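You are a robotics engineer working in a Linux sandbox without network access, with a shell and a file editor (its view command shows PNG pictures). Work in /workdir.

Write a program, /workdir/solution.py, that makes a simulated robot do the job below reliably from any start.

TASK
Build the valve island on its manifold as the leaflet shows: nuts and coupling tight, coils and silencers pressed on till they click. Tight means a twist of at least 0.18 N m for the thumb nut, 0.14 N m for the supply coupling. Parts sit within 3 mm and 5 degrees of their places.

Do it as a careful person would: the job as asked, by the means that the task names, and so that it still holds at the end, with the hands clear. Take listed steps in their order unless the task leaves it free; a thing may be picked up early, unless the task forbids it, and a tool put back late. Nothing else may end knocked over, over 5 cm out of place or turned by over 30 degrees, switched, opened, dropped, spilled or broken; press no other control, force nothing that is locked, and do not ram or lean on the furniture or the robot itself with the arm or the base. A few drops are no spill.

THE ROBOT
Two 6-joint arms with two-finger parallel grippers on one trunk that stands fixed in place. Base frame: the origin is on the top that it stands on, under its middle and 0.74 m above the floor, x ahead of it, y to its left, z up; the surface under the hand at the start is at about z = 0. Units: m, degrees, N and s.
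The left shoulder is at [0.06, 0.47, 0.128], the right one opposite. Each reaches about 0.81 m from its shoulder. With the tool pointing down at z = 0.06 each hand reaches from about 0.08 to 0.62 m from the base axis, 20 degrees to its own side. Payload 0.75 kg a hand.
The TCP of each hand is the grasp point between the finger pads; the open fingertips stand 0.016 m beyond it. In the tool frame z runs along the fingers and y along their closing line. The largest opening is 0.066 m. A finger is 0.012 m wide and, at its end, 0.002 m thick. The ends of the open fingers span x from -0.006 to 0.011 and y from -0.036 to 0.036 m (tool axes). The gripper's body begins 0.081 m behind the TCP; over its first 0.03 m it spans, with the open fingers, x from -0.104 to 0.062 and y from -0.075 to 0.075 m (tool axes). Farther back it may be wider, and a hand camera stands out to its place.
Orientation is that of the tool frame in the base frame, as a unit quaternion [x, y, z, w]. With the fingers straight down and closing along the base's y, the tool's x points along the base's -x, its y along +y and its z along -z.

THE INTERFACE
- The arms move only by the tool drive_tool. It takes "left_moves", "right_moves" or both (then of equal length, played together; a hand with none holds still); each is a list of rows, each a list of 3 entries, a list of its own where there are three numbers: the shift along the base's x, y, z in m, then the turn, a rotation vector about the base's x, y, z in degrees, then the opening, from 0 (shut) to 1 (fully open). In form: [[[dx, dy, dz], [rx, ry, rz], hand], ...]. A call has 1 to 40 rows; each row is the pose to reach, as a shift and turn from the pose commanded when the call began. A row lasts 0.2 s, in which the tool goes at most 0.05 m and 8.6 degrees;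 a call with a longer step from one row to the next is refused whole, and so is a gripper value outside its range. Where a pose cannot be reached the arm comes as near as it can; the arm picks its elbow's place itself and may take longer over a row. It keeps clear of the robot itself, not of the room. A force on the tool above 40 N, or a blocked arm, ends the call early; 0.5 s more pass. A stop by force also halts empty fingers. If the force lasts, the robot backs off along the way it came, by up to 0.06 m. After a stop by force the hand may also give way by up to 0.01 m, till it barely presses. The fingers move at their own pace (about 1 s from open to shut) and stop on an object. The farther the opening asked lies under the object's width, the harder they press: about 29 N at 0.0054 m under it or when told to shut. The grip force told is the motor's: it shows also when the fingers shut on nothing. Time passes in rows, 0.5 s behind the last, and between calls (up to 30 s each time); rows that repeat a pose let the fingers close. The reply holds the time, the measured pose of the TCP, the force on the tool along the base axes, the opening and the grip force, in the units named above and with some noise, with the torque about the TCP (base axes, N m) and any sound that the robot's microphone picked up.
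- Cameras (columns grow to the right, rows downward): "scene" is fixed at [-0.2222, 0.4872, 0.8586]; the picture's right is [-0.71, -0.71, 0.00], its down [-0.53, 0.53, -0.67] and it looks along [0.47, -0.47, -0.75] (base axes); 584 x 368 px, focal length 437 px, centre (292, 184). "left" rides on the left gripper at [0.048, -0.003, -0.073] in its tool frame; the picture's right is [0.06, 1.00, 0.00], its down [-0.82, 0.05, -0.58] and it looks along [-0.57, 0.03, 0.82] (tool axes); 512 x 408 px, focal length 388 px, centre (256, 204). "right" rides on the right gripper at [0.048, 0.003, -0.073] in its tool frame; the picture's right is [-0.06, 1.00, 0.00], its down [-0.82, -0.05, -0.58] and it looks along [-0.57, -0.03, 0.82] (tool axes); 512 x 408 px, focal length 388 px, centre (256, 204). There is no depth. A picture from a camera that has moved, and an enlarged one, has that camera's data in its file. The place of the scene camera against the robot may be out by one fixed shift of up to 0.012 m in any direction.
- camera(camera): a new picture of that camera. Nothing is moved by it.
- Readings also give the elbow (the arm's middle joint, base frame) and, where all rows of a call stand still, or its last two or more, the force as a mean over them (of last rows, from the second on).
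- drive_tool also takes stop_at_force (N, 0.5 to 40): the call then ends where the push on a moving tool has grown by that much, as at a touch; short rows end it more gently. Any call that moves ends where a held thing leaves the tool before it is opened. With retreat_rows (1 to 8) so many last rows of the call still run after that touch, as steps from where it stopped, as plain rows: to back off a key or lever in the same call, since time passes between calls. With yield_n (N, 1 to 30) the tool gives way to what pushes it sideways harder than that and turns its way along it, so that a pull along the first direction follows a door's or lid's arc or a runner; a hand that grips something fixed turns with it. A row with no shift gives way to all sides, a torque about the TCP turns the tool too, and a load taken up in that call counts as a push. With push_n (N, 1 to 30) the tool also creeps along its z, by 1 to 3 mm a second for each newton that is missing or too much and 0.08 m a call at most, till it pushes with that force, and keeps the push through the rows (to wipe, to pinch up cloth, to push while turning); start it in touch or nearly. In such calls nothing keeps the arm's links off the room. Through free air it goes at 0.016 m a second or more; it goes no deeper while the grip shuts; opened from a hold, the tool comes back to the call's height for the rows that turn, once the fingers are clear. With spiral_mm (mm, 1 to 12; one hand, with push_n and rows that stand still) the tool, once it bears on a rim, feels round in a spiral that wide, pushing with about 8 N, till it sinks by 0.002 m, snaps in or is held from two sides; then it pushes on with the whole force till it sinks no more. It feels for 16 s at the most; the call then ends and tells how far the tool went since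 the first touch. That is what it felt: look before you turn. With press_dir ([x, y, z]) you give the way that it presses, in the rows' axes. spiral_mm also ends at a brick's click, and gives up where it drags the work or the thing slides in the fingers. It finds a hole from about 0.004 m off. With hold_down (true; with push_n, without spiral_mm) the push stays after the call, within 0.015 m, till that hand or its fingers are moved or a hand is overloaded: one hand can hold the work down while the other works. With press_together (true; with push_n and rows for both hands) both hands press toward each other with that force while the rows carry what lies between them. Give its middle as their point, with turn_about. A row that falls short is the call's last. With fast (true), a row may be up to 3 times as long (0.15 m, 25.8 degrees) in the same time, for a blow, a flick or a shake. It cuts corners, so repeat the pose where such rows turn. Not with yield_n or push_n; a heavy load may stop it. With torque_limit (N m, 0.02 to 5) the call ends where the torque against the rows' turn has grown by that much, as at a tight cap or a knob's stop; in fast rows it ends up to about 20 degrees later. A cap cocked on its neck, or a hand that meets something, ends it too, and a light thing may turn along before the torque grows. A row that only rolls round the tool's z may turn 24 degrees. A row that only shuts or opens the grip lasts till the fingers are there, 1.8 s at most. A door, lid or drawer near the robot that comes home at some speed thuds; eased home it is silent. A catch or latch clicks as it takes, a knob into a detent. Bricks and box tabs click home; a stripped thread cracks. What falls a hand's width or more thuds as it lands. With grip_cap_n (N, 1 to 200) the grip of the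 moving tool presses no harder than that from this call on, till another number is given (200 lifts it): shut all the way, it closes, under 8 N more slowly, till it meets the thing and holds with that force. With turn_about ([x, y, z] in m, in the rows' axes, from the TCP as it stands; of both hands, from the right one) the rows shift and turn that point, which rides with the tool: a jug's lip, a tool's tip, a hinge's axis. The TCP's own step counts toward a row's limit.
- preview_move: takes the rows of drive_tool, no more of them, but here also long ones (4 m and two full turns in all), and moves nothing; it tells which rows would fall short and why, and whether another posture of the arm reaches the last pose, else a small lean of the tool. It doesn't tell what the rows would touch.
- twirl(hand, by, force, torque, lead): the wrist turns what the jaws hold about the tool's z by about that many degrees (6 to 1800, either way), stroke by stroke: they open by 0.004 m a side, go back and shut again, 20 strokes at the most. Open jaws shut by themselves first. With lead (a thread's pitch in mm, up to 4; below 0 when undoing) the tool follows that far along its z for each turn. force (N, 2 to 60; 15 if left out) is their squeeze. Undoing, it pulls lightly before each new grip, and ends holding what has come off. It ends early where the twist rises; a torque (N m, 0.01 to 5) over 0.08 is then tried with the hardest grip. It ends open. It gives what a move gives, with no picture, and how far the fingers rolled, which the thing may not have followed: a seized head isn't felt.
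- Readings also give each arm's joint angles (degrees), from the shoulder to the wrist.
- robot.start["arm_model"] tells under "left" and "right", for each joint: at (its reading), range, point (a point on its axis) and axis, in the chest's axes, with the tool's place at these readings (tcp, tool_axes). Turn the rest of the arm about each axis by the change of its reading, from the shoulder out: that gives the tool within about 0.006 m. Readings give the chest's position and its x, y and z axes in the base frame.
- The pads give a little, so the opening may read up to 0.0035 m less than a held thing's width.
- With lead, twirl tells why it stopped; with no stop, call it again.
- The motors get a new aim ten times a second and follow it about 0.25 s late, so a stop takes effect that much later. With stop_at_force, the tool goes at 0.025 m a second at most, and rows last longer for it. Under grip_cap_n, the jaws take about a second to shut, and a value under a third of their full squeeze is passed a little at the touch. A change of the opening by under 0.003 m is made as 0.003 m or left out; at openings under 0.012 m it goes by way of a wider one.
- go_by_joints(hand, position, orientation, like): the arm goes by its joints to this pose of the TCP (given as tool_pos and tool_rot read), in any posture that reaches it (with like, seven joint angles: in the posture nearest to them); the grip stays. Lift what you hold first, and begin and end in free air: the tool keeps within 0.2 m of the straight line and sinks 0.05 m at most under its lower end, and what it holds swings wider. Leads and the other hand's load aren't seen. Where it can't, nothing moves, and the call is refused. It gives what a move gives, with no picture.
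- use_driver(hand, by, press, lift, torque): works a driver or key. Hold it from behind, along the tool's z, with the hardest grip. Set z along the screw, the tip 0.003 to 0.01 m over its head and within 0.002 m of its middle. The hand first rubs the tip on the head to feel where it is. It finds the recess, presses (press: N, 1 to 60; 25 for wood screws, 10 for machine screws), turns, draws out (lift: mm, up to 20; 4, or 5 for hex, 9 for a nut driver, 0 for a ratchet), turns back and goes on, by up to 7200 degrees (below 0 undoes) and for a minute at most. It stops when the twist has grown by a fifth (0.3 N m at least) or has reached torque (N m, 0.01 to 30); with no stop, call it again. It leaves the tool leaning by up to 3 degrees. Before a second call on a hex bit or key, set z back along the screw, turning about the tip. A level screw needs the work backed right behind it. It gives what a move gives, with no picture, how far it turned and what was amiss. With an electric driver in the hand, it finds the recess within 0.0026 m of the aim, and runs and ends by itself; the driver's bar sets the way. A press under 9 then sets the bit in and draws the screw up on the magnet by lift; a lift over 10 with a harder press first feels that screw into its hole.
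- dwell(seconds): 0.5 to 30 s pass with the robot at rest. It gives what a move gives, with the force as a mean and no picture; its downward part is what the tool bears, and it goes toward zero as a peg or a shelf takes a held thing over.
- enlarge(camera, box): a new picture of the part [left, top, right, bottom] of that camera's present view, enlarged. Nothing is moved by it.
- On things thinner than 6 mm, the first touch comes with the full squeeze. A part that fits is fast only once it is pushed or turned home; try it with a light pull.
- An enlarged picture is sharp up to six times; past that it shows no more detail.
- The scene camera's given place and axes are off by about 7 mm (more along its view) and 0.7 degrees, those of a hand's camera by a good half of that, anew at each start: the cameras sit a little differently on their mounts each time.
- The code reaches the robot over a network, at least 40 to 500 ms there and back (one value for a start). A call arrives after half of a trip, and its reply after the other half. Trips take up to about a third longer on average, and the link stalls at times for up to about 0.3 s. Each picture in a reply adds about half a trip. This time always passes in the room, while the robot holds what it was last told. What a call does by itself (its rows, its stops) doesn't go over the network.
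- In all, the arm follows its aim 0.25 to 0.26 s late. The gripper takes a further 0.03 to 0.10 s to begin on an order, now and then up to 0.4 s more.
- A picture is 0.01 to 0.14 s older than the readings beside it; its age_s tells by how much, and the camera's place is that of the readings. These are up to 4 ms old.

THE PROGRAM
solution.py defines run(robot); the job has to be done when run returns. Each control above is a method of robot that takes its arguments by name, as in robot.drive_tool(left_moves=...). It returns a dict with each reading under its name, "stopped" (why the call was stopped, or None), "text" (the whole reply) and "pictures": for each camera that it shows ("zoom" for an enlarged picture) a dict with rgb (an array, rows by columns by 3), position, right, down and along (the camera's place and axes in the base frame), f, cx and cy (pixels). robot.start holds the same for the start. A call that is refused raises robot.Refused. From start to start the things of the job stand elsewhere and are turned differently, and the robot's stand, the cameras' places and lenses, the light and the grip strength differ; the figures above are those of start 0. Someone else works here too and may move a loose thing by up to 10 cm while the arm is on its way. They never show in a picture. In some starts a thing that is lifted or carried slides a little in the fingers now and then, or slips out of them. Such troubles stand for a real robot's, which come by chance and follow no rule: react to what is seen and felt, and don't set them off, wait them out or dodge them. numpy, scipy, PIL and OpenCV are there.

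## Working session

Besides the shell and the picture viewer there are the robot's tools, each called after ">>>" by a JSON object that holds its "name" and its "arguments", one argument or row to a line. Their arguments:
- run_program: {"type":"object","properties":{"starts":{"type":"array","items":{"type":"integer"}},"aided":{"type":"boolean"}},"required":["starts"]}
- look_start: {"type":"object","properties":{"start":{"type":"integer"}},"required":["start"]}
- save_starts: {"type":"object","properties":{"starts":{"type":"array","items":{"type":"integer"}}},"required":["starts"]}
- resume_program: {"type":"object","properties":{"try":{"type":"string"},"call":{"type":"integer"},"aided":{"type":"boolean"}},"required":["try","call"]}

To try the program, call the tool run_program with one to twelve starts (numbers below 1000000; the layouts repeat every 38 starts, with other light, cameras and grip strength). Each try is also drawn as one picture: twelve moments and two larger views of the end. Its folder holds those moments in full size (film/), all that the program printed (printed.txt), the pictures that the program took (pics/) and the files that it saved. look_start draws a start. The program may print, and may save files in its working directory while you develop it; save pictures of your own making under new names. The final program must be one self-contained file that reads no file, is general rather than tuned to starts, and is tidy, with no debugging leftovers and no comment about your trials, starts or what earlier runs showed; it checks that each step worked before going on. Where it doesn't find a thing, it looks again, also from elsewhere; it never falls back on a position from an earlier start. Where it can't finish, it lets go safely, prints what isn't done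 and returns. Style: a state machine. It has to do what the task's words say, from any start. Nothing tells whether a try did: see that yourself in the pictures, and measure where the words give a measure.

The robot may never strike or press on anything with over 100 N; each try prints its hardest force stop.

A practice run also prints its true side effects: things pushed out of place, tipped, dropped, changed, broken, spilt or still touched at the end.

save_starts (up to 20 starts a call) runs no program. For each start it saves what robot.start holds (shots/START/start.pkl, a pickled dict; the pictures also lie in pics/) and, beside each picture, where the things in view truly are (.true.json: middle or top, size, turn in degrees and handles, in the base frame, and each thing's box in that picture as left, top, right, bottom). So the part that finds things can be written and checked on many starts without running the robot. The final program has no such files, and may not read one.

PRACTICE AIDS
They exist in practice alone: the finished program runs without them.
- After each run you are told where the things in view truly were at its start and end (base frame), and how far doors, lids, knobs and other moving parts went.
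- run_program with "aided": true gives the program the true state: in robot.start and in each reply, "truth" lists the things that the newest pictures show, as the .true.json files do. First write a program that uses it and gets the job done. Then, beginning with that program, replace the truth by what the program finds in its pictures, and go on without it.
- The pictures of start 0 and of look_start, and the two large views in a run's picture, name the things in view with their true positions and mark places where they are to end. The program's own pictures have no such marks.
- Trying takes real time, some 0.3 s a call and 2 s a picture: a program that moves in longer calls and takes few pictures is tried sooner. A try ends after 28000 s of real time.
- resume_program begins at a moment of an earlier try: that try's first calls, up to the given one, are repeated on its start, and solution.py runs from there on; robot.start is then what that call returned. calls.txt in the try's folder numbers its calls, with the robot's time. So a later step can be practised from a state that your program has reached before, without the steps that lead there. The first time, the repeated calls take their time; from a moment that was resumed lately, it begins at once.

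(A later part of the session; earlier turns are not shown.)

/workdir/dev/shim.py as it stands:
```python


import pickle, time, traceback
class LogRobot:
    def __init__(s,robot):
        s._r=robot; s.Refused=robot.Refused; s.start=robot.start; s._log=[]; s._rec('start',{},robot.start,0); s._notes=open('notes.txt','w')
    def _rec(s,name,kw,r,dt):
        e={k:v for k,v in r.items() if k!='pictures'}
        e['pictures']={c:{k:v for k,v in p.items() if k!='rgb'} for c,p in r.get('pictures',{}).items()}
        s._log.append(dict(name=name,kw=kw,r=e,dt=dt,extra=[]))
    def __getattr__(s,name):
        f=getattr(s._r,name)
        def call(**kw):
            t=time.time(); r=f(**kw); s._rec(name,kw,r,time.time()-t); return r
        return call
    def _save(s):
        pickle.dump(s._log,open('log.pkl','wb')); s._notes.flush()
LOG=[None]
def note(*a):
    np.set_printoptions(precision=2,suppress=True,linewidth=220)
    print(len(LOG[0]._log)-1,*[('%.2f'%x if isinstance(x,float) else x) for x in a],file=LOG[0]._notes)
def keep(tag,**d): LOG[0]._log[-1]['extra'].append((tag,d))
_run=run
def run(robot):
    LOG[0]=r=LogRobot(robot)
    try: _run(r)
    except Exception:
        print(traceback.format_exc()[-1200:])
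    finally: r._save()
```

>>> {"name": "run_program", "arguments": {
  "starts": [6,8,12,13,14,15],
  "aided": true
}}

```text
start 6: the program ran to its end; ended at 71 s after 37 calls; force stops 0; side effects: none; picture: runs/017_start6/film.png
truly, at the start (base frame, m): silver air valve middle [0.163, 0.124, 0.03], turned -180.0 degrees; red air valve middle [0.134, 0.224, 0.03], turned -25.0 degrees; silver air valve middle [0.11, 0.047, 0.03], turned -17.0 degrees; blanking block middle [0.303, 0.269, 0.015], turned 30.0 degrees; clamp bar middle [0.335, 0.466, 0.005], turned 108.0 degrees; thumb nut middle [0.389, 0.305, 0.008], turned -7.0 degrees; thumb nut middle [0.398, 0.136, 0.008], turned 0.0 degrees; solenoid coil middle [0.325, -0.2, 0.014], turned -112.0 degrees; solenoid coil middle [0.359, -0.255, 0.014], turned -67.0 degrees; solenoid coil middle [0.38, -0.022, 0.014], turned -148.0 degrees; exhaust silencer middle [0.078, -0.327, 0.009], turned -16.0 degrees; exhaust silencer middle [0.385, -0.16, 0.009], turned -2.0 degrees; supply coupling middle [0.159, -0.142, 0.012], turned 55.0 degrees; leaflet middle [0.57, -0.01, 0.133], turned -81.0 degrees
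truly, at the end (base frame, m): silver air valve middle [0.163, 0.124, 0.03], turned -180.0 degrees; red air valve middle [0.134, 0.224, 0.03], turned -25.0 degrees; silver air valve middle [0.11, 0.047, 0.03], turned -17.0 degrees; blanking block middle [0.303, 0.269, 0.015], turned 30.0 degrees; clamp bar middle [0.335, 0.466, 0.005], turned 108.0 degrees; thumb nut middle [0.389, 0.305, 0.008], turned -7.0 degrees; thumb nut middle [0.398, 0.136, 0.008], turned 0.0 degrees; solenoid coil middle [0.325, -0.2, 0.014], turned -112.0 degrees; solenoid coil middle [0.38, -0.022, 0.014], turned -148.0 degrees; exhaust silencer middle [0.078, -0.327, 0.009], turned -16.0 degrees

start 8: the program ran to its end; ended at 67 s after 37 calls; force stops 0; side effects: none; picture: runs/017_start8/film.png
truly, at the start (base frame, m): silver air valve middle [0.425, 0.083, 0.03], turned -6.0 degrees; red air valve middle [0.224, 0.362, 0.03], turned -13.0 degrees; silver air valve middle [0.114, 0.059, 0.03], turned -140.0 degrees; blanking block middle [0.418, 0.231, 0.015], turned 95.0 degrees; clamp bar middle [0.417, 0.486, 0.005], turned -15.0 degrees; thumb nut middle [0.438, 0.155, 0.008], turned -11.0 degrees; thumb nut middle [0.466, 0.335, 0.008], turned -119.0 degrees; solenoid coil middle [0.399, -0.218, 0.014], turned -13.0 degrees; solenoid coil middle [0.185, -0.364, 0.014], turned -170.0 degrees; exhaust silencer middle [0.263, -0.207, 0.009], turned 61.0 degrees; exhaust silencer middle [0.129, -0.214, 0.009], turned -39.0 degrees; supply coupling middle [0.173, -0.081, 0.012], turned -143.0 degrees; leaflet middle [0.589, -0.029, 0.133], turned -86.0 degrees
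truly, at the end (base frame, m): silver air valve middle [0.425, 0.083, 0.03], turned -6.0 degrees; red air valve middle [0.224, 0.362, 0.03], turned -13.0 degrees; silver air valve middle [0.114, 0.059, 0.03], turned -140.0 degrees; blanking block middle [0.418, 0.231, 0.015], turned 95.0 degrees; clamp bar middle [0.417, 0.486, 0.005], turned -15.0 degrees; thumb nut middle [0.438, 0.155, 0.008], turned -11.0 degrees; thumb nut middle [0.466, 0.335, 0.008], turned -119.0 degrees; solenoid coil middle [0.399, -0.218, 0.014], turned -13.0 degrees; solenoid coil middle [0.185, -0.364, 0.014], turned -170.0 degrees; solenoid coil middle [0.415, -0.347, 0.014], turned -7.0 degrees; exhaust silencer middle [0.263, -0.207, 0.009], turned 61.0 degrees; exhaust silencer middle [0.129, -0.214, 0.009], turned -39.0 degrees; supply coupling middle [0.173, -0.081, 0.012], turned -143.0 degrees

start 12: the program ran to its end; ended at 62 s after 37 calls; force stops 0; side effects: none; picture: runs/017_start12/film.png
truly, at the start (base frame, m): silver air valve middle [0.143, 0.175, 0.03], turned -50.0 degrees; red air valve middle [0.244, 0.349, 0.03], turned 5.0 degrees; silver air valve middle [0.383, -0.063, 0.03], turned 31.0 degrees; blanking block middle [0.536, 0.237, 0.015], turned 104.0 degrees; clamp bar middle [0.38, 0.27, 0.005], turned 1.0 degrees; thumb nut middle [0.391, 0.443, 0.008], turned -145.0 degrees; thumb nut middle [0.398, 0.021, 0.008], turned 57.0 degrees; solenoid coil middle [0.211, -0.504, 0.014], turned 172.0 degrees; solenoid coil middle [0.281, -0.272, 0.014], turned 29.0 degrees; solenoid coil middle [0.174, -0.158, 0.014], turned 101.0 degrees; exhaust silencer middle [0.178, -0.225, 0.009], turned 55.0 degrees; exhaust silencer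 middle [0.235, -0.228, 0.009], turned 157.0 degrees; supply coupling middle [0.11, -0.284, 0.012], turned 137.0 degrees; leaflet middle [0.548, -0.081, 0.133], turned -85.0 degrees
truly, at the end (base frame, m): silver air valve middle [0.143, 0.175, 0.03], turned -50.0 degrees; red air valve middle [0.244, 0.349, 0.03], turned 5.0 degrees; silver air valve middle [0.383, -0.063, 0.03], turned 31.0 degrees; blanking block middle [0.536, 0.237, 0.015], turned 104.0 degrees; clamp bar middle [0.38, 0.27, 0.005], turned 1.0 degrees; thumb nut middle [0.391, 0.443, 0.008], turned -145.0 degrees; thumb nut middle [0.398, 0.021, 0.008], turned 57.0 degrees; solenoid coil middle [0.211, -0.504, 0.014], turned 172.0 degrees; solenoid coil middle [0.281, -0.272, 0.014], turned 29.0 degrees; solenoid coil middle [0.174, -0.158, 0.014], turned 101.0 degrees; exhaust silencer middle [0.178, -0.225, 0.009], turned 55.0 degrees; exhaust silencer middle [0.235, -0.228, 0.009], turned 157.0 degrees; supply coupling middle [0.11, -0.284, 0.012], turned 137.0 degrees

start 13: the program ran to its end; ended at 67 s after 37 calls; force stops 0; side effects: none; picture: runs/017_start13/film.png
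truly, at the start (base frame, m): silver air valve middle [0.278, 0.213, 0.03], turned 94.0 degrees; red air valve middle [0.287, 0.313, 0.03], turned 37.0 degrees; silver air valve middle [0.077, 0.137, 0.03], turned -76.0 degrees; blanking block middle [0.201, 0.168, 0.015], turned 27.0 degrees; clamp bar middle [0.443, 0.361, 0.005], turned -76.0 degrees; thumb nut middle [0.085, 0.198, 0.008], turned -114.0 degrees; thumb nut middle [0.45, 0.128, 0.008], turned 19.0 degrees; solenoid coil middle [0.405, 0.011, 0.014], turned -154.0 degrees; solenoid coil middle [0.106, -0.077, 0.014], turned -62.0 degrees; solenoid coil middle [0.4, -0.364, 0.014], turned -155.0 degrees; exhaust silencer middle [0.132, -0.152, 0.009], turned 42.0 degrees; exhaust silencer middle [0.173, -0.25, 0.009], turned 10.0 degrees; supply coupling middle [0.342, -0.247, 0.012], turned 42.0 degrees; leaflet middle [0.613, 0.087, 0.133], turned -88.0 degrees
truly, at the end (base frame, m): silver air valve middle [0.278, 0.213, 0.03], turned 94.0 degrees; red air valve middle [0.287, 0.313, 0.03], turned 37.0 degrees; silver air valve middle [0.077, 0.137, 0.03], turned -76.0 degrees; blanking block middle [0.201, 0.168, 0.015], turned 27.0 degrees; clamp bar middle [0.443, 0.361, 0.005], turned -76.0 degrees; thumb nut middle [0.085, 0.198, 0.008], turned -114.0 degrees; thumb nut middle [0.45, 0.128, 0.008], turned 19.0 degrees; solenoid coil middle [0.405, 0.011, 0.014], turned -154.0 degrees; solenoid coil middle [0.106, -0.077, 0.014], turned -62.0 degrees; solenoid coil middle [0.4, -0.364, 0.014], turned -155.0 degrees; exhaust silencer middle [0.132, -0.152, 0.009], turned 42.0 degrees; exhaust silencer middle [0.173, -0.25, 0.009], turned 10.0 degrees; supply coupling middle [0.342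, -0.247, 0.012], turned 42.0 degrees

start 14: the program ran to its end; ended at 68 s after 37 calls; force stops 0; side effects: none; picture: runs/017_start14/film.png
truly, at the start (base frame, m): silver air valve middle [0.412, 0.352, 0.03], turned -77.0 degrees; red air valve middle [0.282, 0.241, 0.03], turned -119.0 degrees; silver air valve middle [0.265, 0.357, 0.03], turned -113.0 degrees; blanking block middle [0.432, 0.208, 0.015], turned 49.0 degrees; clamp bar middle [0.34, 0.265, 0.005], turned -88.0 degrees; thumb nut middle [0.132, -0.074, 0.008], turned 97.0 degrees; solenoid coil middle [0.124, -0.233, 0.014], turned 26.0 degrees; solenoid coil middle [0.423, -0.345, 0.014], turned -18.0 degrees; solenoid coil middle [0.421, -0.241, 0.014], turned 138.0 degrees; exhaust silencer middle [0.337, -0.237, 0.009], turned -76.0 degrees; exhaust silencer middle [0.324, -0.33, 0.009], turned -97.0 degrees; supply coupling middle [0.415, -0.13, 0.012], turned 2.0 degrees; leaflet middle [0.596, -0.047, 0.133], turned -90.0 degrees
truly, at the end (base frame, m): silver air valve middle [0.412, 0.352, 0.03], turned -77.0 degrees; red air valve middle [0.282, 0.241, 0.03], turned -119.0 degrees; silver air valve middle [0.265, 0.357, 0.03], turned -113.0 degrees; blanking block middle [0.432, 0.208, 0.015], turned 49.0 degrees; clamp bar middle [0.34, 0.265, 0.005], turned -88.0 degrees; thumb nut middle [0.047, 0.11, 0.008], turned -14.0 degrees; solenoid coil middle [0.124, -0.233, 0.014], turned 26.0 degrees; solenoid coil middle [0.423, -0.345, 0.014], turned -18.0 degrees; solenoid coil middle [0.421, -0.241, 0.014], turned 138.0 degrees; exhaust silencer middle [0.337, -0.237, 0.009], turned -76.0 degrees; exhaust silencer middle [0.324, -0.33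, 0.009], turned -97.0 degrees

start 15: the program ran to its end; ended at 64 s after 37 calls; force stops 0; side effects: none; picture: runs/017_start15/film.png
truly, at the start (base frame, m): silver air valve middle [0.176, -0.025, 0.03], turned -66.0 degrees; red air valve middle [0.193, 0.13, 0.03], turned 63.0 degrees; silver air valve middle [0.333, 0.185, 0.03], turned 16.0 degrees; clamp bar middle [0.268, 0.369, 0.005], turned 3.0 degrees; solenoid coil middle [0.402, -0.066, 0.014], turned 37.0 degrees; solenoid coil middle [0.305, -0.287, 0.014], turned 162.0 degrees; solenoid coil middle [0.402, -0.212, 0.014], turned -178.0 degrees; exhaust silencer middle [0.4, 0.079, 0.009], turned -36.0 degrees; exhaust silencer middle [0.299, -0.383, 0.009], turned 6.0 degrees; supply coupling middle [0.471, -0.359, 0.012], turned 108.0 degrees; leaflet middle [0.573, -0.017, 0.133], turned -101.0 degrees
truly, at the end (base frame, m): silver air valve middle [0.176, -0.025, 0.03], turned -66.0 degrees; red air valve middle [0.193, 0.13, 0.03], turned 63.0 degrees; silver air valve middle [0.333, 0.185, 0.03], turned 16.0 degrees; blanking block middle [0.091, 0.166, 0.015], turned 171.0 degrees; clamp bar middle [0.268, 0.369, 0.005], turned 3.0 degrees; thumb nut middle [0.163, 0.202, 0.008], turned -95.0 degrees; solenoid coil middle [0.402, -0.066, 0.014], turned 37.0 degrees; solenoid coil middle [0.305, -0.287, 0.014], turned 162.0 degrees; solenoid coil middle [0.402, -0.212, 0.014], turned -178.0 degrees; exhaust silencer middle [0.299, -0.383, 0.009], turned 6.0 degrees; supply coupling middle [0.471, -0.359, 0.012], turned 108.0 degrees
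```

```bash
cd /workdir && ls && wc -l src/*.py dev/*.py && cat build.sh && ls runs 2>/dev/null | head -80
```

```text
build.sh
dev
pics
runs
shots
solution.py
src
start0
   70 src/a_geom.py
  164 src/b_shape.py
  177 src/c_fit.py
   71 src/d_chain.py
  149 src/e_arm.py
  136 src/f_things.py
   68 src/g_calib.py
   56 dev/ba.py
   23 dev/e1.py
   32 dev/e10.py
   15 dev/e2.py
   25 dev/e3.py
   27 dev/e4.py
   23 dev/e5.py
   19 dev/e6.py
   26 dev/e7.py
   16 dev/e8.py
   18 dev/e9.py
    9 dev/fingers0.py
   21 dev/hand0.py
   23 dev/kin0.py
   12 dev/mm.py
   28 dev/models0.py
   52 dev/models1.py
   18 dev/mont.py
   29 dev/shim.py
    2 dev/stats.py
   12 dev/t1.py
   34 dev/t10.py
   31 dev/t11.py
    6 dev/t12.py
   37 dev/t13.py
   21 dev/t2.py
   10 dev/t3.py
   27 dev/t4.py
   12 dev/t5.py
   30 dev/t6.py
   28 dev/t7.py
    9 dev/t8.py
   29 dev/t9.py
   36 dev/util.py
   48 dev/x0.py
 1679 total
#!/bin/bash
# usage: build.sh [experiment file]  -> development build
cd /workdir
cat $(ls src/*.py) $1 dev/shim.py > solution.py
python3 -c "import ast;ast.parse(open('solution.py').read())"
002_start1
004_start17
005_start0
005_start1
005_start10
005_start11
005_start2
005_start3
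005_start38
005_start39
005_start4
005_start5
005_start7
005_start9
006_start0
007_start0
007_start38
008_start0
009_start3
009_start5
010_start3
011_start3
012_start0
013_start0
014_start0
014_start6
015_start0
015_start38
016_start0
017_start12
017_start13
017_start14
017_start15
017_start6
017_start8
```

```bash
cd /workdir && cat src/a_geom.py src/b_shape.py src/c_fit.py
```

```text
from functools import lru_cache

import cv2
import numpy as np
from scipy.optimize import least_squares
from scipy.spatial.transform import Rotation

# ---------------------------------------------------------------------------------------------
# Poses: 4 x 4 matrices. All lengths are in mm, all angles in degrees.
# ---------------------------------------------------------------------------------------------

X, Y, Z = np.eye(3)
RAD = np.pi / 180


def pose(place=(0, 0, 0), turn=(0, 0, 0)):
    """A pose from a place and a rotation vector (or a rotation matrix)."""
    T = np.eye(4)
    turn = np.asarray(turn, float)
    T[:3, :3] = turn if turn.ndim == 2 else cv2.Rodrigues(turn * RAD)[0]
    T[:3, 3] = place
    return T


def shift(x=0.0, y=0.0, z=0.0):
    return pose((x, y, z))


def spin(axis, angle):
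    return pose(turn=np.asarray(axis) * angle)


def inv(T):
    return pose(-T[:3, :3].T @ T[:3, 3], T[:3, :3].T)


def apply(T, points):
    return np.asarray(points, float) @ T[:3, :3].T + T[:3, 3]


def turn_of(T):
    return Rotation.from_matrix(T[:3, :3]).as_rotvec(degrees=True)


def twist_of(T):
    return np.r_[T[:3, 3], turn_of(T)]


def from_twist(v):
    return pose(v[:3], v[3:6])


def heading(T, axis=0):
    return np.degrees(np.arctan2(T[1, axis], T[0, axis]))


def wrap(angle, period=360):
    return (angle + period / 2) % period - period / 2


def norm(v):
    return float(np.linalg.norm(v))


def unit(v):
    return v / (np.linalg.norm(v, axis=-1, keepdims=True) + 1e-12)


def angle_between(a, b):
    return float(np.degrees(np.arccos(np.clip(unit(a) @ unit(b), -1, 1))))


# ---------------------------------------------------------------------------------------------
# Shapes: points along the edges of a thing, and convex hulls that hide what is behind them.
# ---------------------------------------------------------------------------------------------

# A surface's look: weights of R, G and B that are higher on it than beside it; and whether
# that sign can be trusted (mirroring metal may be lighter or darker than what is around it).
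LOOKS = {
    "black": (-0.33, -0.34, -0.33, 1),
    "white": (0.33, 0.34, 0.33, 1),
    "brass": (0.25, 0.0, -0.95, 1),
    "amber": (0.7, 0.0, -0.7, 1),
    "bore": (-0.7, -0.3, 0.0, 1),
    "blue": (-0.8, -0.2, 0.5, 1),
    "red": (0.6, -0.8, 0.0, 1),
    "metal": (0.33, 0.34, 0.33, 0),
}


def circle(radius, sides=32, phase=0.0):
    a = np.arange(sides) * 2 * np.pi / sides + phase * RAD
    return radius * np.c_[np.cos(a), np.sin(a)]


def rounded(x0, x1, y0, y1, radius=0.0):
    """Outline of a rectangle, counter-clockwise, with rounded corners."""
    corners = [(x1 - radius, y1 - radius), (x0 + radius, y1 - radius),
               (x0 + radius, y0 + radius), (x1 - radius, y0 + radius)]
    if not radius:
        return np.array(corners, float)
    a = np.linspace(0, np.pi / 2, 6)
    return np.vstack([c + radius * np.c_[np.cos(a + k * np.pi / 2), np.sin(a + k * np.pi / 2)]
                      for k, c in enumerate(corners)])


class Shape:
    """Edge points, each with its tangent, its two faces' normals, its outward way and its look."""

    FIELDS = ("point", "tangent", "face_a", "face_b", "out", "look", "length", "rim", "crease")

    def __init__(self, spacing=1.0):
        self.spacing = spacing
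        self.rows = []
        self.spots = []
        self.hulls = []

    def edge(self, p, q, face_a, face_b, out, look, rim, crease):
        if rim or crease:
            count = self.pieces(norm(q - p))
            for s in (np.arange(count) + 0.5) / count:
                self.rows.append((p + s * (q - p), unit(q - p), face_a, face_b, out, LOOKS[look],
                                  norm(q - p) / count, rim, crease))

    def pieces(self, length):
        return max(1, round(length / self.spacing))

    def loft(self, rings, look, at=np.eye(4), rim=1.0, crease=0.3, foot=1.0):
        """A solid through rings of (outline, height). The weights tell how well its edges show:
        rim against the background, crease between two of its faces, foot for its lowest ring."""
        V = np.array([apply(at, np.c_[outline, np.full(len(outline), z)]) for outline, z in rings])
        nxt = np.roll(V, -1, axis=1)
        up = at[:3, 2]
        N = unit(np.cross(nxt[1:] - V[:-1], V[1:] - nxt[:-1]))
        caps = np.broadcast_to(up, (1,) + N.shape[1:])
        bands = np.concatenate([-caps, N, caps])
        for k in range(len(V)):
            for i in range(V.shape[1]):
                pairs = [(V[k, i], nxt[k, i], bands[k, i], bands[k + 1, i], foot if k == 0 else 1)]
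                if k < len(N):
                    pairs.append((V[k, i], V[k + 1, i], N[k, i - 1], N[k, i], 1))
                for p, q, a, b, weight in pairs:
                    self.edge(p, q, a, b, unit(a + b), look, rim * weight, crease * weight * (a @ b < 0.87))
        for k in range(len(N)):
            if rings[k + 1][1] > rings[k][1]:
                normals = np.vstack([N[k], -up, up])
                self.hull(normals, np.vstack([V[k], V[k + 1]]))
        layers = np.concatenate([V[:1].mean(1, keepdims=True) + 0 * V[:1], V, V[-1:].mean(1, keepdims=True) + 0 * V[:1]])
        for low, high, normals in zip(layers, layers[1:], bands):
            for a, b, c, d, normal in zip(low, np.roll(low, -1, 0), high, np.roll(high, -1, 0), normals):
                self.face(a, b, c, d, normal, look)
        return self

    def face(self, a, b, c, d, normal, look):
        """Spots on the face between the edges a-b and c-d, each with the area it stands for."""
        across, along = (int(max(norm(p), norm(q)) / (5 * self.spacing)) + 1 for p, q in ((b - a, d - c), (c - a, d - b)))
        for s in (np.arange(across) + 0.5) / across:
            for t in (np.arange(along) + 0.5) / along:
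                low, high = a + s * (b - a), c + s * (d - c)
                area = norm(np.cross((1 - t) * (b - a) + t * (d - c), high - low)) / (across * along)
                self.spots.append((*(low + t * (high - low)), *normal, area, list(LOOKS).index(look)))

    def hull(self, normals, corners):
        middle = (corners.max(0) + corners.min(0)) / 2
        self.hulls.append((normals, (corners @ normals.T).max(0), middle,
                           np.linalg.norm(corners - middle, axis=1).max(), corners))

    def prism(self, outline, z0, z1, look, **options):
        return self.loft([(outline, z0), (outline, z1)], look, **options)

    def lathe(self, profile, look, sides=24, **options):
        return self.loft([(circle(r, sides), z) for r, z in profile], look, **options)

    def patch(self, outline, z, look, at=np.eye(4), weight=1.0):
        """A hole or mark on a face that looks along z."""
        V = apply(at, np.c_[outline, np.full(len(outline), z)])
        up = at[:3, 2]
        for p, q in zip(V, np.roll(V, -1, axis=0)):
            self.edge(p, q, up, up, unit(np.cross(q - p, up)), look, 0, weight)
        return self

    def band(self, outline, z, look, at=np.eye(4), weight=1.0):
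        """The line round a solid below which it has this look."""
        V = apply(at, np.c_[outline, np.full(len(outline), z)])
        up = at[:3, 2]
        for p, q in zip(V, np.roll(V, -1, axis=0)):
            side = unit(np.cross(q - p, up))
            self.edge(p, q, side, side, up, look, 0, weight)
        return self

    def done(self):
        for name, column in zip(self.FIELDS, zip(*self.rows)):
            setattr(self, name, np.array(column, float))
        self.corners = np.vstack([h[4] for h in self.hulls])
        self.middle = (self.corners.max(0) + self.corners.min(0)) / 2
        self.radius = np.linalg.norm(self.corners - self.middle, axis=1).max()
        self.spots = np.array(self.spots)
        points = np.vstack([self.corners, self.point, self.spots[:, :3]])
        self.probes = points[np.unique(np.round(points / (3 * self.spacing)), axis=0, return_index=True)[1]]
        return self

    def distance(self, points, within):
        """How far the nearest of these points is from the shape, if that is less than `within`."""
        least = within
        for normals, offsets, middle, radius, _ in self.hulls:
            near = points[((points - middle) ** 2).sum(1) < (radius + within) ** 2]
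            if len(near):
                least = min(least, (near @ normals.T - offsets).max(1).min())
        return least

    def hides(self, eye, points, margin):
        """Which points (in the shape's frame) the shape, grown by margin, hides from the eye."""
        hidden = np.zeros(len(points), bool)
        rays = points - eye
        ways = unit(rays)
        for normals, offsets, middle, radius, _ in self.hulls:
            to = middle - eye
            near = np.flatnonzero((to @ to - (ways @ to) ** 2 < (radius + abs(margin)) ** 2) & ~hidden)
            if len(near):
                rate = rays[near] @ normals.T
                rate[np.abs(rate) < 1e-9] = 1e-9
                t = (offsets + margin - normals @ eye) / rate
                enter = np.where(rate < 0, t, 0).max(1)
                leave = np.where(rate > 0, t, 1).min(1)
                hidden[near] = np.maximum(enter, 0) < np.minimum(leave, 1)
        return hidden


def gap_between(a, a_pose, b, b_pose, within=25.0):
    """The gap between two shapes, or `within` if it is wider."""
    T = inv(a_pose) @ b_pose
    if norm(apply(T, b.middle) - a.middle) > a.radius + b.radius + within:
        return within
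    return min(a.distance(apply(T, b.probes), within), b.distance(apply(inv(T), a.probes), within))


# ---------------------------------------------------------------------------------------------
# Pictures, and fitting a shape's pose to the edges in them.
# ---------------------------------------------------------------------------------------------

class View:
    """A picture with its camera's pose (x right, y down, z along) in some frame."""

    def __init__(self, picture, camera):
        self.rgb = np.asarray(picture["rgb"])
        self.f = float(picture["f"])
        self.centre = np.array([picture["cx"], picture["cy"]], float) - 0.5
        self.size = np.array(self.rgb.shape[1::-1])
        self.camera = camera
        level = np.percentile(self.rgb[::4, ::4].mean(2), 70)
        self.gain = 120 / np.clip(level, 60, 160)
        self.blurs = {}

    def blurred(self, sigma):
        if sigma not in self.blurs:
            self.blurs[sigma] = cv2.GaussianBlur(self.rgb.astype(np.float32) * self.gain, (0, 0), sigma)
        return self.blurs[sigma]

    def project(self, points):
        """Pixels and depths of points."""
        c = apply(inv(self.camera), points)
        depth = c[..., 2]
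        return self.centre + self.f * c[..., :2] / np.maximum(depth, 1)[..., None], depth

    def inside(self, pixels, border=0):
        return np.all((pixels >= border) & (pixels <= self.size - 1 - border), axis=-1)

    def rays(self, pixels):
        d = (np.asarray(pixels, float) - self.centre) / self.f
        return np.concatenate([d, np.ones_like(d[..., :1])], -1) @ self.camera[:3, :3].T

    def on_level(self, pixels, z):
        """Where the rays through these pixels meet the level z."""
        d = self.rays(pixels)
        eye = self.camera[:3, 3]
        return eye + d * ((z - eye[2]) / np.minimum(d[..., 2], -1e-3))[..., None]

    def sample(self, pixels, sigma):
        flat = pixels.astype(np.float32).reshape(len(pixels), -1, 2)
        values = cv2.remap(self.blurred(sigma), flat, None, cv2.INTER_LINEAR, borderMode=cv2.BORDER_REPLICATE)
        return values.reshape(pixels.shape[:-1] + (3,))


class Contour:
    """The edge points of a shape at a pose that a view should show."""

    def __init__(self, shape, T, view, blockers=(), most=700):
        eye = apply(inv(T), view.camera[:3, 3])
        to_eye = unit(eye - shape.point)
        a, b = (np.einsum("ij,ij->i", to_eye, n) for n in (shape.face_a, shape.face_b))
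        is_rim = (a > 0) != (b > 0)
        weight = np.where(is_rim, shape.rim, shape.crease * (np.minimum(a, b) > 0.1))
        index = np.flatnonzero(weight > 0)
        pixels, depth = view.project(apply(T, shape.point[index]))
        index = index[view.inside(pixels, 3) & (depth > 20)]
        index = index[~shape.hides(eye, shape.point[index], -0.12)]
        for other, other_pose, margin in blockers:
            back = inv(other_pose)
            index = index[~other.hides(apply(back, view.camera[:3, 3]), apply(back @ T, shape.point[index]), margin)]
        thinning = max(1.0, len(index) / most)
        index = index[(np.arange(0, len(index) - 0.5, thinning)).astype(int)]
        self.index, self.view = index, view
        self.point = shape.point[index]
        self.pixels, depth = view.project(apply(T, self.point))
        along = (view.project(apply(T, self.point + 0.1 * shape.tangent[index]))[0] - self.pixels) / 0.1
        out = view.project(apply(T, self.point + 0.1 * shape.out[index]))[0] - self.pixels
        self.along = unit(along)
        self.normal = self.along[:, ::-1] * [1, -1]
        self.normal *= np.where(np.einsum("ij,ij->i", self.normal, out) < 0, -1, 1)[:, None]
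        self.scale = view.f / depth
        # How many independent pieces of edge each point stands for.
        self.weight = weight[index] * np.minimum(shape.length[index] * thinning * np.linalg.norm(along, axis=1) / 5, 1.5)
        self.look = shape.look[index].copy()
        plain = ~is_rim[index] & (np.einsum("ij,ij->i", shape.face_a[index], shape.face_b[index]) < 0.99)
        self.look[plain] = LOOKS["metal"]

    def response(self, pixels, sigma):
        """How much like its edge the picture is (0 to 1) at pixels, an array (point, place, 2)."""
        step = self.normal[:, None] * sigma
        drop = self.view.sample(pixels - step, sigma) - self.view.sample(pixels + step, sigma)
        value = np.einsum("ijk,ik->ij", drop, self.look[:, :3])
        value = np.where(self.look[:, 3:] > 0, np.maximum(value, 0), np.abs(value))
        return value / (value + 14)

    def peaks(self, reach, count=3):
        """The strongest edges within reach (mm) along each normal: offsets (pixels) and strengths."""
        span = float(np.clip(reach * np.median(self.scale), 2.5, 60))
        sigma = 1.0 if span < 12 else 1.6 if span < 30 else 2.5
        s = np.arange(-span - sigma, span + 1.01 * sigma, sigma / 2)
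        line = self.pixels[:, None] + s[:, None] * self.normal[:, None]
        r = self.response(line, sigma)
        raw = r / (1 - r)
        left, mid, right = raw[:, :-2], raw[:, 1:-1], raw[:, 2:]
        strength = np.where((mid > left) & (mid >= right), r[:, 1:-1], 0)
        fine = (right - left) / (2 * np.maximum(2 * mid - left - right, 1e-6))
        offsets = s[1:-1] + np.clip(fine, -0.5, 0.5) * sigma / 2
        best = np.argsort(-strength, axis=1)[:, :count]
        return np.take_along_axis(offsets, best, 1), np.take_along_axis(strength, best, 1)

    def jacobian(self, T):
        """Pixels along the normals for a twist of the shape in its own frame."""
        to_camera = inv(self.view.camera) @ T
        c = apply(to_camera, self.point)
        across = np.einsum("ij,ij->i", self.normal, c[:, :2]) / c[:, 2]
        g = (np.c_[self.normal, -across] * (self.view.f / c[:, 2:])) @ to_camera[:3, :3]
        return np.c_[g, np.cross(self.point, g) * RAD]

    def moved(self, T):
        return np.einsum("ij,ij->i", self.view.project(apply(T, self.point))[0] - self.pixels, self.normal)


def match(offsets, strengths, at, width):
    """Each point's likely edge and how sure that is, when it now lies at `at` along its normal."""
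    gap = offsets - at[:, None]
    w = strengths ** 2 * np.exp(-0.5 * (gap / width[:, None]) ** 2)
    total = w.sum(1)
    return (w * gap).sum(1) / (total + 1e-9), total / (total + 0.06)


class Fit:
    """A fitted pose, its information matrix (for twists in its own frame) and the share of its
    edges that the pictures bear out."""

    def __init__(self, T, information, quality, amount):
        self.T, self.information, self.quality, self.amount = T, information, quality, amount


def belief(spread):
    """The information matrix for these standard deviations of a twist."""
    return np.diag(1 / np.asarray(spread, float) ** 2)


def fit(shape, T, views, prior, blockers=(), reaches=(2.5, 1.2, 0.6), start=None):
    """Moves the shape onto the edges in the views. T is expected, with the information `prior`."""
    expected = T
    T = T if start is None else start
    result = Fit(T, np.zeros((6, 6)), 0.0, 0.0)
    for reach in reaches:
        contours = [c for c in (Contour(shape, T, view, blockers) for view in views) if len(c.index) > 3]
        if not contours:
            break
        edges = [c.peaks(reach) for c in contours]
        for narrowing in (0.6, 0.45, 0.33, 0.25, 0.25):
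            H, g, found, total = np.zeros((6, 6)), np.zeros(6), 0.0, 0.0
            for c, (offsets, strengths) in zip(contours, edges):
                width = np.maximum(narrowing * reach * c.scale, 0.8)
                gap, sure = match(offsets, strengths, c.moved(T), width)
                J = c.jacobian(T)
                w = c.weight * sure / (1 + (0.12 * c.scale) ** 2)
                H += (J.T * w) @ J
                g += (J.T * w) @ gap
                found += c.weight @ sure
                total += c.weight.sum()
            T = T @ from_twist(np.linalg.solve(H + prior, g + prior @ twist_of(inv(T) @ expected)))
        result = Fit(T, H, found / total, found)
    return result


def search(shape, T, view, blockers, span, step):
    """Slides the shape across the view, keeping its height: the best pose, and how well it shows."""
    c = Contour(shape, T, view, blockers, most=200)
    if len(c.index) < 10:
        return T, 0.0
    scale = np.median(c.scale)
    offsets = np.arange(-span, span + step / 2, step) * scale
    shifts = np.array(np.meshgrid(offsets, offsets)).reshape(2, -1).T
    response = c.response(c.pixels[:, None] + shifts, max(1.0, round(1.2 * step * scale) / 2))
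    scores = (c.weight * np.where(c.look[:, 3] > 0, 1, 0.5)) @ (response - 0.2)
    middle = apply(T, c.point.mean(0))
    place = view.on_level(view.project(middle)[0] + shifts[np.argmax(scores)], middle[2])
    return pose(place - middle) @ T, scores.max()
```

```bash
cd /workdir && cat src/d_chain.py src/e_arm.py
```

```text
# ---------------------------------------------------------------------------------------------
# The arm's chain: waist, shoulder, elbow, forearm roll, wrist pitch, wrist roll.
# ---------------------------------------------------------------------------------------------

JOINTS = [0, 1, 3, 4, 5, 6]


def about(axis, angle):
    """Rotation matrices about a coordinate axis (0, 1, 2) for an array of angles."""
    c, s = np.cos(np.multiply(angle, RAD)), np.sin(np.multiply(angle, RAD))
    R = np.zeros(np.shape(angle) + (3, 3))
    i, j = (axis + 1) % 3, (axis + 2) % 3
    R[..., axis, axis] = 1
    R[..., i, i], R[..., i, j], R[..., j, i], R[..., j, j] = c, -s, s, c
    return R


class Chain:
    """Forward and inverse kinematics for arrays of joint angles, measured from the arm model."""

    def __init__(self, model, chest):
        at = np.array(model["at"])[JOINTS]
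        point = (np.array(model["point"])[JOINTS] + chest) * 1000
        self.range = np.array(model["range"])[JOINTS]
        self.hand = np.sign(model["axis"][0][2])
        self.shoulder = point[1]
        self.upper = norm(point[2] - point[1])
        self.fore = norm(point[4] - point[2])
        self.tool = norm((np.array(model["tcp"]) + chest) * 1000 - point[4])
        self.crank = angle_between(point[2] - point[1], Z) - at[1]

    def links(self, q):
        """The elbow's and the wrist's places, the forearm's axes and the tool's pose."""
        q = np.asarray(q, float)
        waist = about(2, self.hand * q[..., 0])
        elbow = self.shoulder + self.upper * (waist @ about(1, q[..., 1] + self.crank))[..., 2]
        fore = waist @ about(1, q[..., 1] + q[..., 2]) @ about(2, self.hand * q[..., 3])
        wrist = elbow + self.fore * fore[..., 2]
        T = np.zeros(q.shape[:-1] + (4, 4))
        T[..., :3, :3] = fore @ about(1, q[..., 4]) @ about(2, self.hand * q[..., 5])
        T[..., :3, 3] = wrist + self.tool * T[..., :3, 2]
        T[..., 3, 3] = 1
        return elbow, wrist, fore, T

    def forward(self, q):
        return self.links(q)[3]

    def inverse(self, T):
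        """Joint angles with the elbow up and the wrist bent down; out of reach the elbow is NaN."""
        v = T[..., :3, 3] - self.tool * T[..., :3, 2] - self.shoulder
        waist = np.degrees(np.arctan2(v[..., 1], v[..., 0]))
        reach = np.linalg.norm(v, axis=-1)
        cosine = (reach ** 2 - self.upper ** 2 - self.fore ** 2) / (2 * self.upper * self.fore)
        bend = np.arccos(np.clip(cosine, -1, 1))
        lean = np.arccos(v[..., 2] / reach) - np.arctan2(self.fore * np.sin(bend), self.upper + self.fore * np.cos(bend))
        shoulder = np.degrees(lean) - self.crank
        elbow = np.degrees(bend) + self.crank
        R = np.swapaxes(about(2, waist) @ about(1, shoulder + elbow), -1, -2) @ T[..., :3, :3]
        roll = np.degrees(np.arctan2(R[..., 1, 2], R[..., 0, 2]))
        pitch = np.degrees(np.arccos(np.clip(R[..., 2, 2], -1, 1)))
        twist = np.degrees(np.arctan2(R[..., 2, 1], -R[..., 2, 0]))
        elbow = np.where(cosine > 1, np.nan, elbow)
        return np.stack([self.hand * waist, shoulder, elbow, self.hand * roll, pitch, self.hand * twist], -1)

    def jacobian(self, q):
        """The tool's shift and turn (base axes) for a degree of each joint."""
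        T = self.forward(np.vstack([q, q + 0.01 * np.eye(6)]))
        turns = Rotation.from_matrix(T[1:, :3, :3] @ T[0, :3, :3].T).as_rotvec(degrees=True)
        return np.c_[T[1:, :3, 3] - T[0, :3, 3], turns].T / 0.01


# ---------------------------------------------------------------------------------------------
# Moving an arm. Its joints stick within a band round their command, so each move leads them by
# that slack and then takes the lead back, which leaves them at rest where they are wanted.
# ---------------------------------------------------------------------------------------------

DOWN = spin(Y, 180)
OPEN = 66.0
STIFFNESS = np.array([43, 265, 227, 10, 37, 10]) * RAD    # N m for a degree of each joint
USUAL_OFFSET = {"left": [-1.0, 0, 0, 4.0, -1.0, 0.5], "right": [-1.0, 0, 0, 4.0, -1.0, -0.5]}


def pose_in(reply, name):
    return pose(np.multiply(reply[name + "_tool_pos"], 1000),
                Rotation.from_quat(reply[name + "_tool_rot"]).as_matrix())


def camera_in(picture):
    axes = np.c_[picture["right"], picture["down"], picture["along"]]
    return pose(np.multiply(picture["position"], 1000), Rotation.from_matrix(axes).as_matrix())


class Arm:
    """One arm with its hand and camera. Joint angles q are as read; poses are the true ones."""

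    def __init__(self, robot, name):
        self.robot, self.name = robot, name
        start = robot.start
        model = start["arm_model"][name]
        self.chain = Chain(model, np.array(start["chest position"]))
        self.q = np.array(model["at"])[JOINTS]
        self.given_mount = inv(self.chain.forward(self.q)) @ camera_in(start["pictures"][name])
        self.mount = self.given_mount
        self.offset = np.array(USUAL_OFFSET[name], float)
        self.lag = np.zeros(6)
        self.opening = OPEN
        self.read(start)

    def read(self, reply):
        q = np.array(reply[self.name + "_joint angles"])[JOINTS]
        T, near = pose_in(reply, self.name), self.chain.forward(q)
        weights = 1 / np.array([0.1, 0.1, 0.1, 0.06, 0.06, 0.06])
        gap = np.r_[T[:3, 3] - near[:3, 3], turn_of(T @ inv(near))]
        A = np.vstack([self.chain.jacobian(q) * weights[:, None], np.eye(6) / 0.04])
        self.q = q + np.linalg.lstsq(A, np.r_[gap * weights, np.zeros(6)], rcond=None)[0]
        self.width = 1000 * reply[self.name + "_gripper_width"]
        self.force = np.array(reply.get(self.name + "_mean force", reply[self.name + "_force"]))
        self.reply = reply

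    def tool_at(self, q):
        return self.chain.forward(q + self.offset)

    @property
    def tool(self):
        return self.tool_at(self.q)

    def joints_for(self, T):
        q = self.chain.inverse(T) - self.offset
        q[..., 5] = wrap(q[..., 5])
        return q

    def stretch(self, q):
        return np.linalg.norm((self.chain.links(q)[1] - self.chain.shoulder)[..., :2], axis=-1) - 450

    def slack(self, q):
        return np.array([0.17, 1.12, 0.47, 0.19, 0.26, 0.2]) + np.multiply.outer(self.stretch(q), [0, 0.0019, 0, 0, 0, 0])

    def sag(self, q):
        return np.array([0, -1.25, -0.3, 0, 0, 0]) + np.multiply.outer(self.stretch(q), [0, -0.003, 0, 0, 0, 0])

    def path(self, q0, q1, step=40.0, turn=8.0):
        """Joint angles from q0 to q1 along which the tool swings evenly round the waist."""
        def between(s):
            q = q0 + np.multiply.outer(s, q1 - q0)
            T = self.tool_at(q)
            ends = self.tool_at(np.array([q0, q1]))[:, :3, 3] - self.chain.shoulder
            radius, bearing, height = (np.interp(s, [0, 1], v) for v in (
                np.hypot(ends[:, 0], ends[:, 1]), np.unwrap(np.arctan2(ends[:, 1], ends[:, 0])), ends[:, 2]))
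            T[:, :3, 3] = self.chain.shoulder + np.c_[radius * np.cos(bearing), radius * np.sin(bearing), height]
            even = self.joints_for(T)
            even[:, 5] = q[:, 5] + wrap(even[:, 5] - q[:, 5])
            return np.where(np.isnan(even).any(1, keepdims=True), q, even)

        T = self.tool_at(between(np.linspace(0, 1, 9)))
        length = np.linalg.norm(np.diff(T[:, :3, 3], axis=0), axis=1).sum()
        swing = sum(norm(turn_of(b @ inv(a))) for a, b in zip(T, T[1:]))
        count = int(max(1, np.ceil(length / step), np.ceil(swing / turn)))
        steps = np.ones(count) if count < 3 else np.r_[0.35, 0.7, np.ones(count - 2), 0.7, 0.35]
        return between(np.r_[0, np.cumsum(steps)] / steps.sum())

    def play(self, aims, **options):
        """Commands the joints through these angles; tells why that was stopped, if it was."""
        aims = np.vstack([self.q + self.lag, aims])
        poses = list(self.chain.forward(aims + self.sag(aims)))
        track = poses[:1]
        for a, b in zip(poses, poses[1:]):
            gap, turn = b[:3, 3] - a[:3, 3], turn_of(b @ inv(a))
            count = int(max(norm(gap) / 49.5, norm(turn) / 8.5)) + 1
            track += [pose(a[:3, 3] + gap * s, pose(turn=turn * s)[:3, :3] @ a[:3, :3])
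                      for s in np.arange(1, count + 1) / count]
        for first in range(0, len(track) - 1, 40):
            base = track[first]
            rows = [[((T[:3, 3] - base[:3, 3]) / 1000).tolist(), turn_of(T @ inv(base)).tolist(), self.opening / OPEN]
                    for T in track[first + 1:first + 41]]
            self.read(self.robot.drive_tool(**{self.name + "_moves": rows}, **options))
            if self.reply["stopped"]:
                self.lag = -self.sag(self.q)
                return self.reply["stopped"]
        self.lag = aims[-1] - self.q
        return None

    def follow(self, path, hold=1, **options):
        """Follows a path of joint angles that begins where the arm is, and comes to rest."""
        moves = np.diff(path, axis=0)
        ways = np.zeros_like(moves)
        for i, move in enumerate(moves):
            ways[i] = np.where(np.abs(move) > 0.015, np.sign(move), ways[i - 1])
        led = path + np.vstack([ways[:1], ways]) * self.slack(path)
        stop = self.play(np.vstack([led] + [led[-1]] * hold + [path[-1]]), **options)
        if not stop:
            self.lag = np.zeros(6)
        return stop

    def go(self, T, step=40.0, **options):
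        return self.follow(self.path(self.q, self.joints_for(T), step), **options)

    def grip(self, opening, **options):
        self.opening = float(np.clip(opening, 0, OPEN))
        return self.play([self.q + self.lag], **options)

    def view_of(self, picture):
        """The picture as a view; its camera's pose is also the finest reading of the joints."""
        self.q = self.chain.inverse(camera_in(picture) @ inv(self.given_mount))
        view = View(picture, self.tool @ self.mount)
        view.arm, view.q = self, self.q
        return view

    def look(self):
        return self.view_of(self.robot.camera(camera=self.name)["pictures"][self.name])

    def enlarge(self, view, points, border=1.25):
        """An enlarged picture of these points, from where the view was taken."""
        pixels = np.clip(view.project(points)[0], 0, view.size)
        low, high = pixels.min(0), pixels.max(0)
        size = view.size * np.clip(border * ((high - low) / view.size).max(), 1 / 6, 1)
        corner = np.clip((low + high - size) / 2, 0, view.size - size)
        box = [int(round(v)) for v in (*corner, *(corner + size))]
        return self.view_of(self.robot.enlarge(camera=self.name, box=box)["pictures"]["zoom"])
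```

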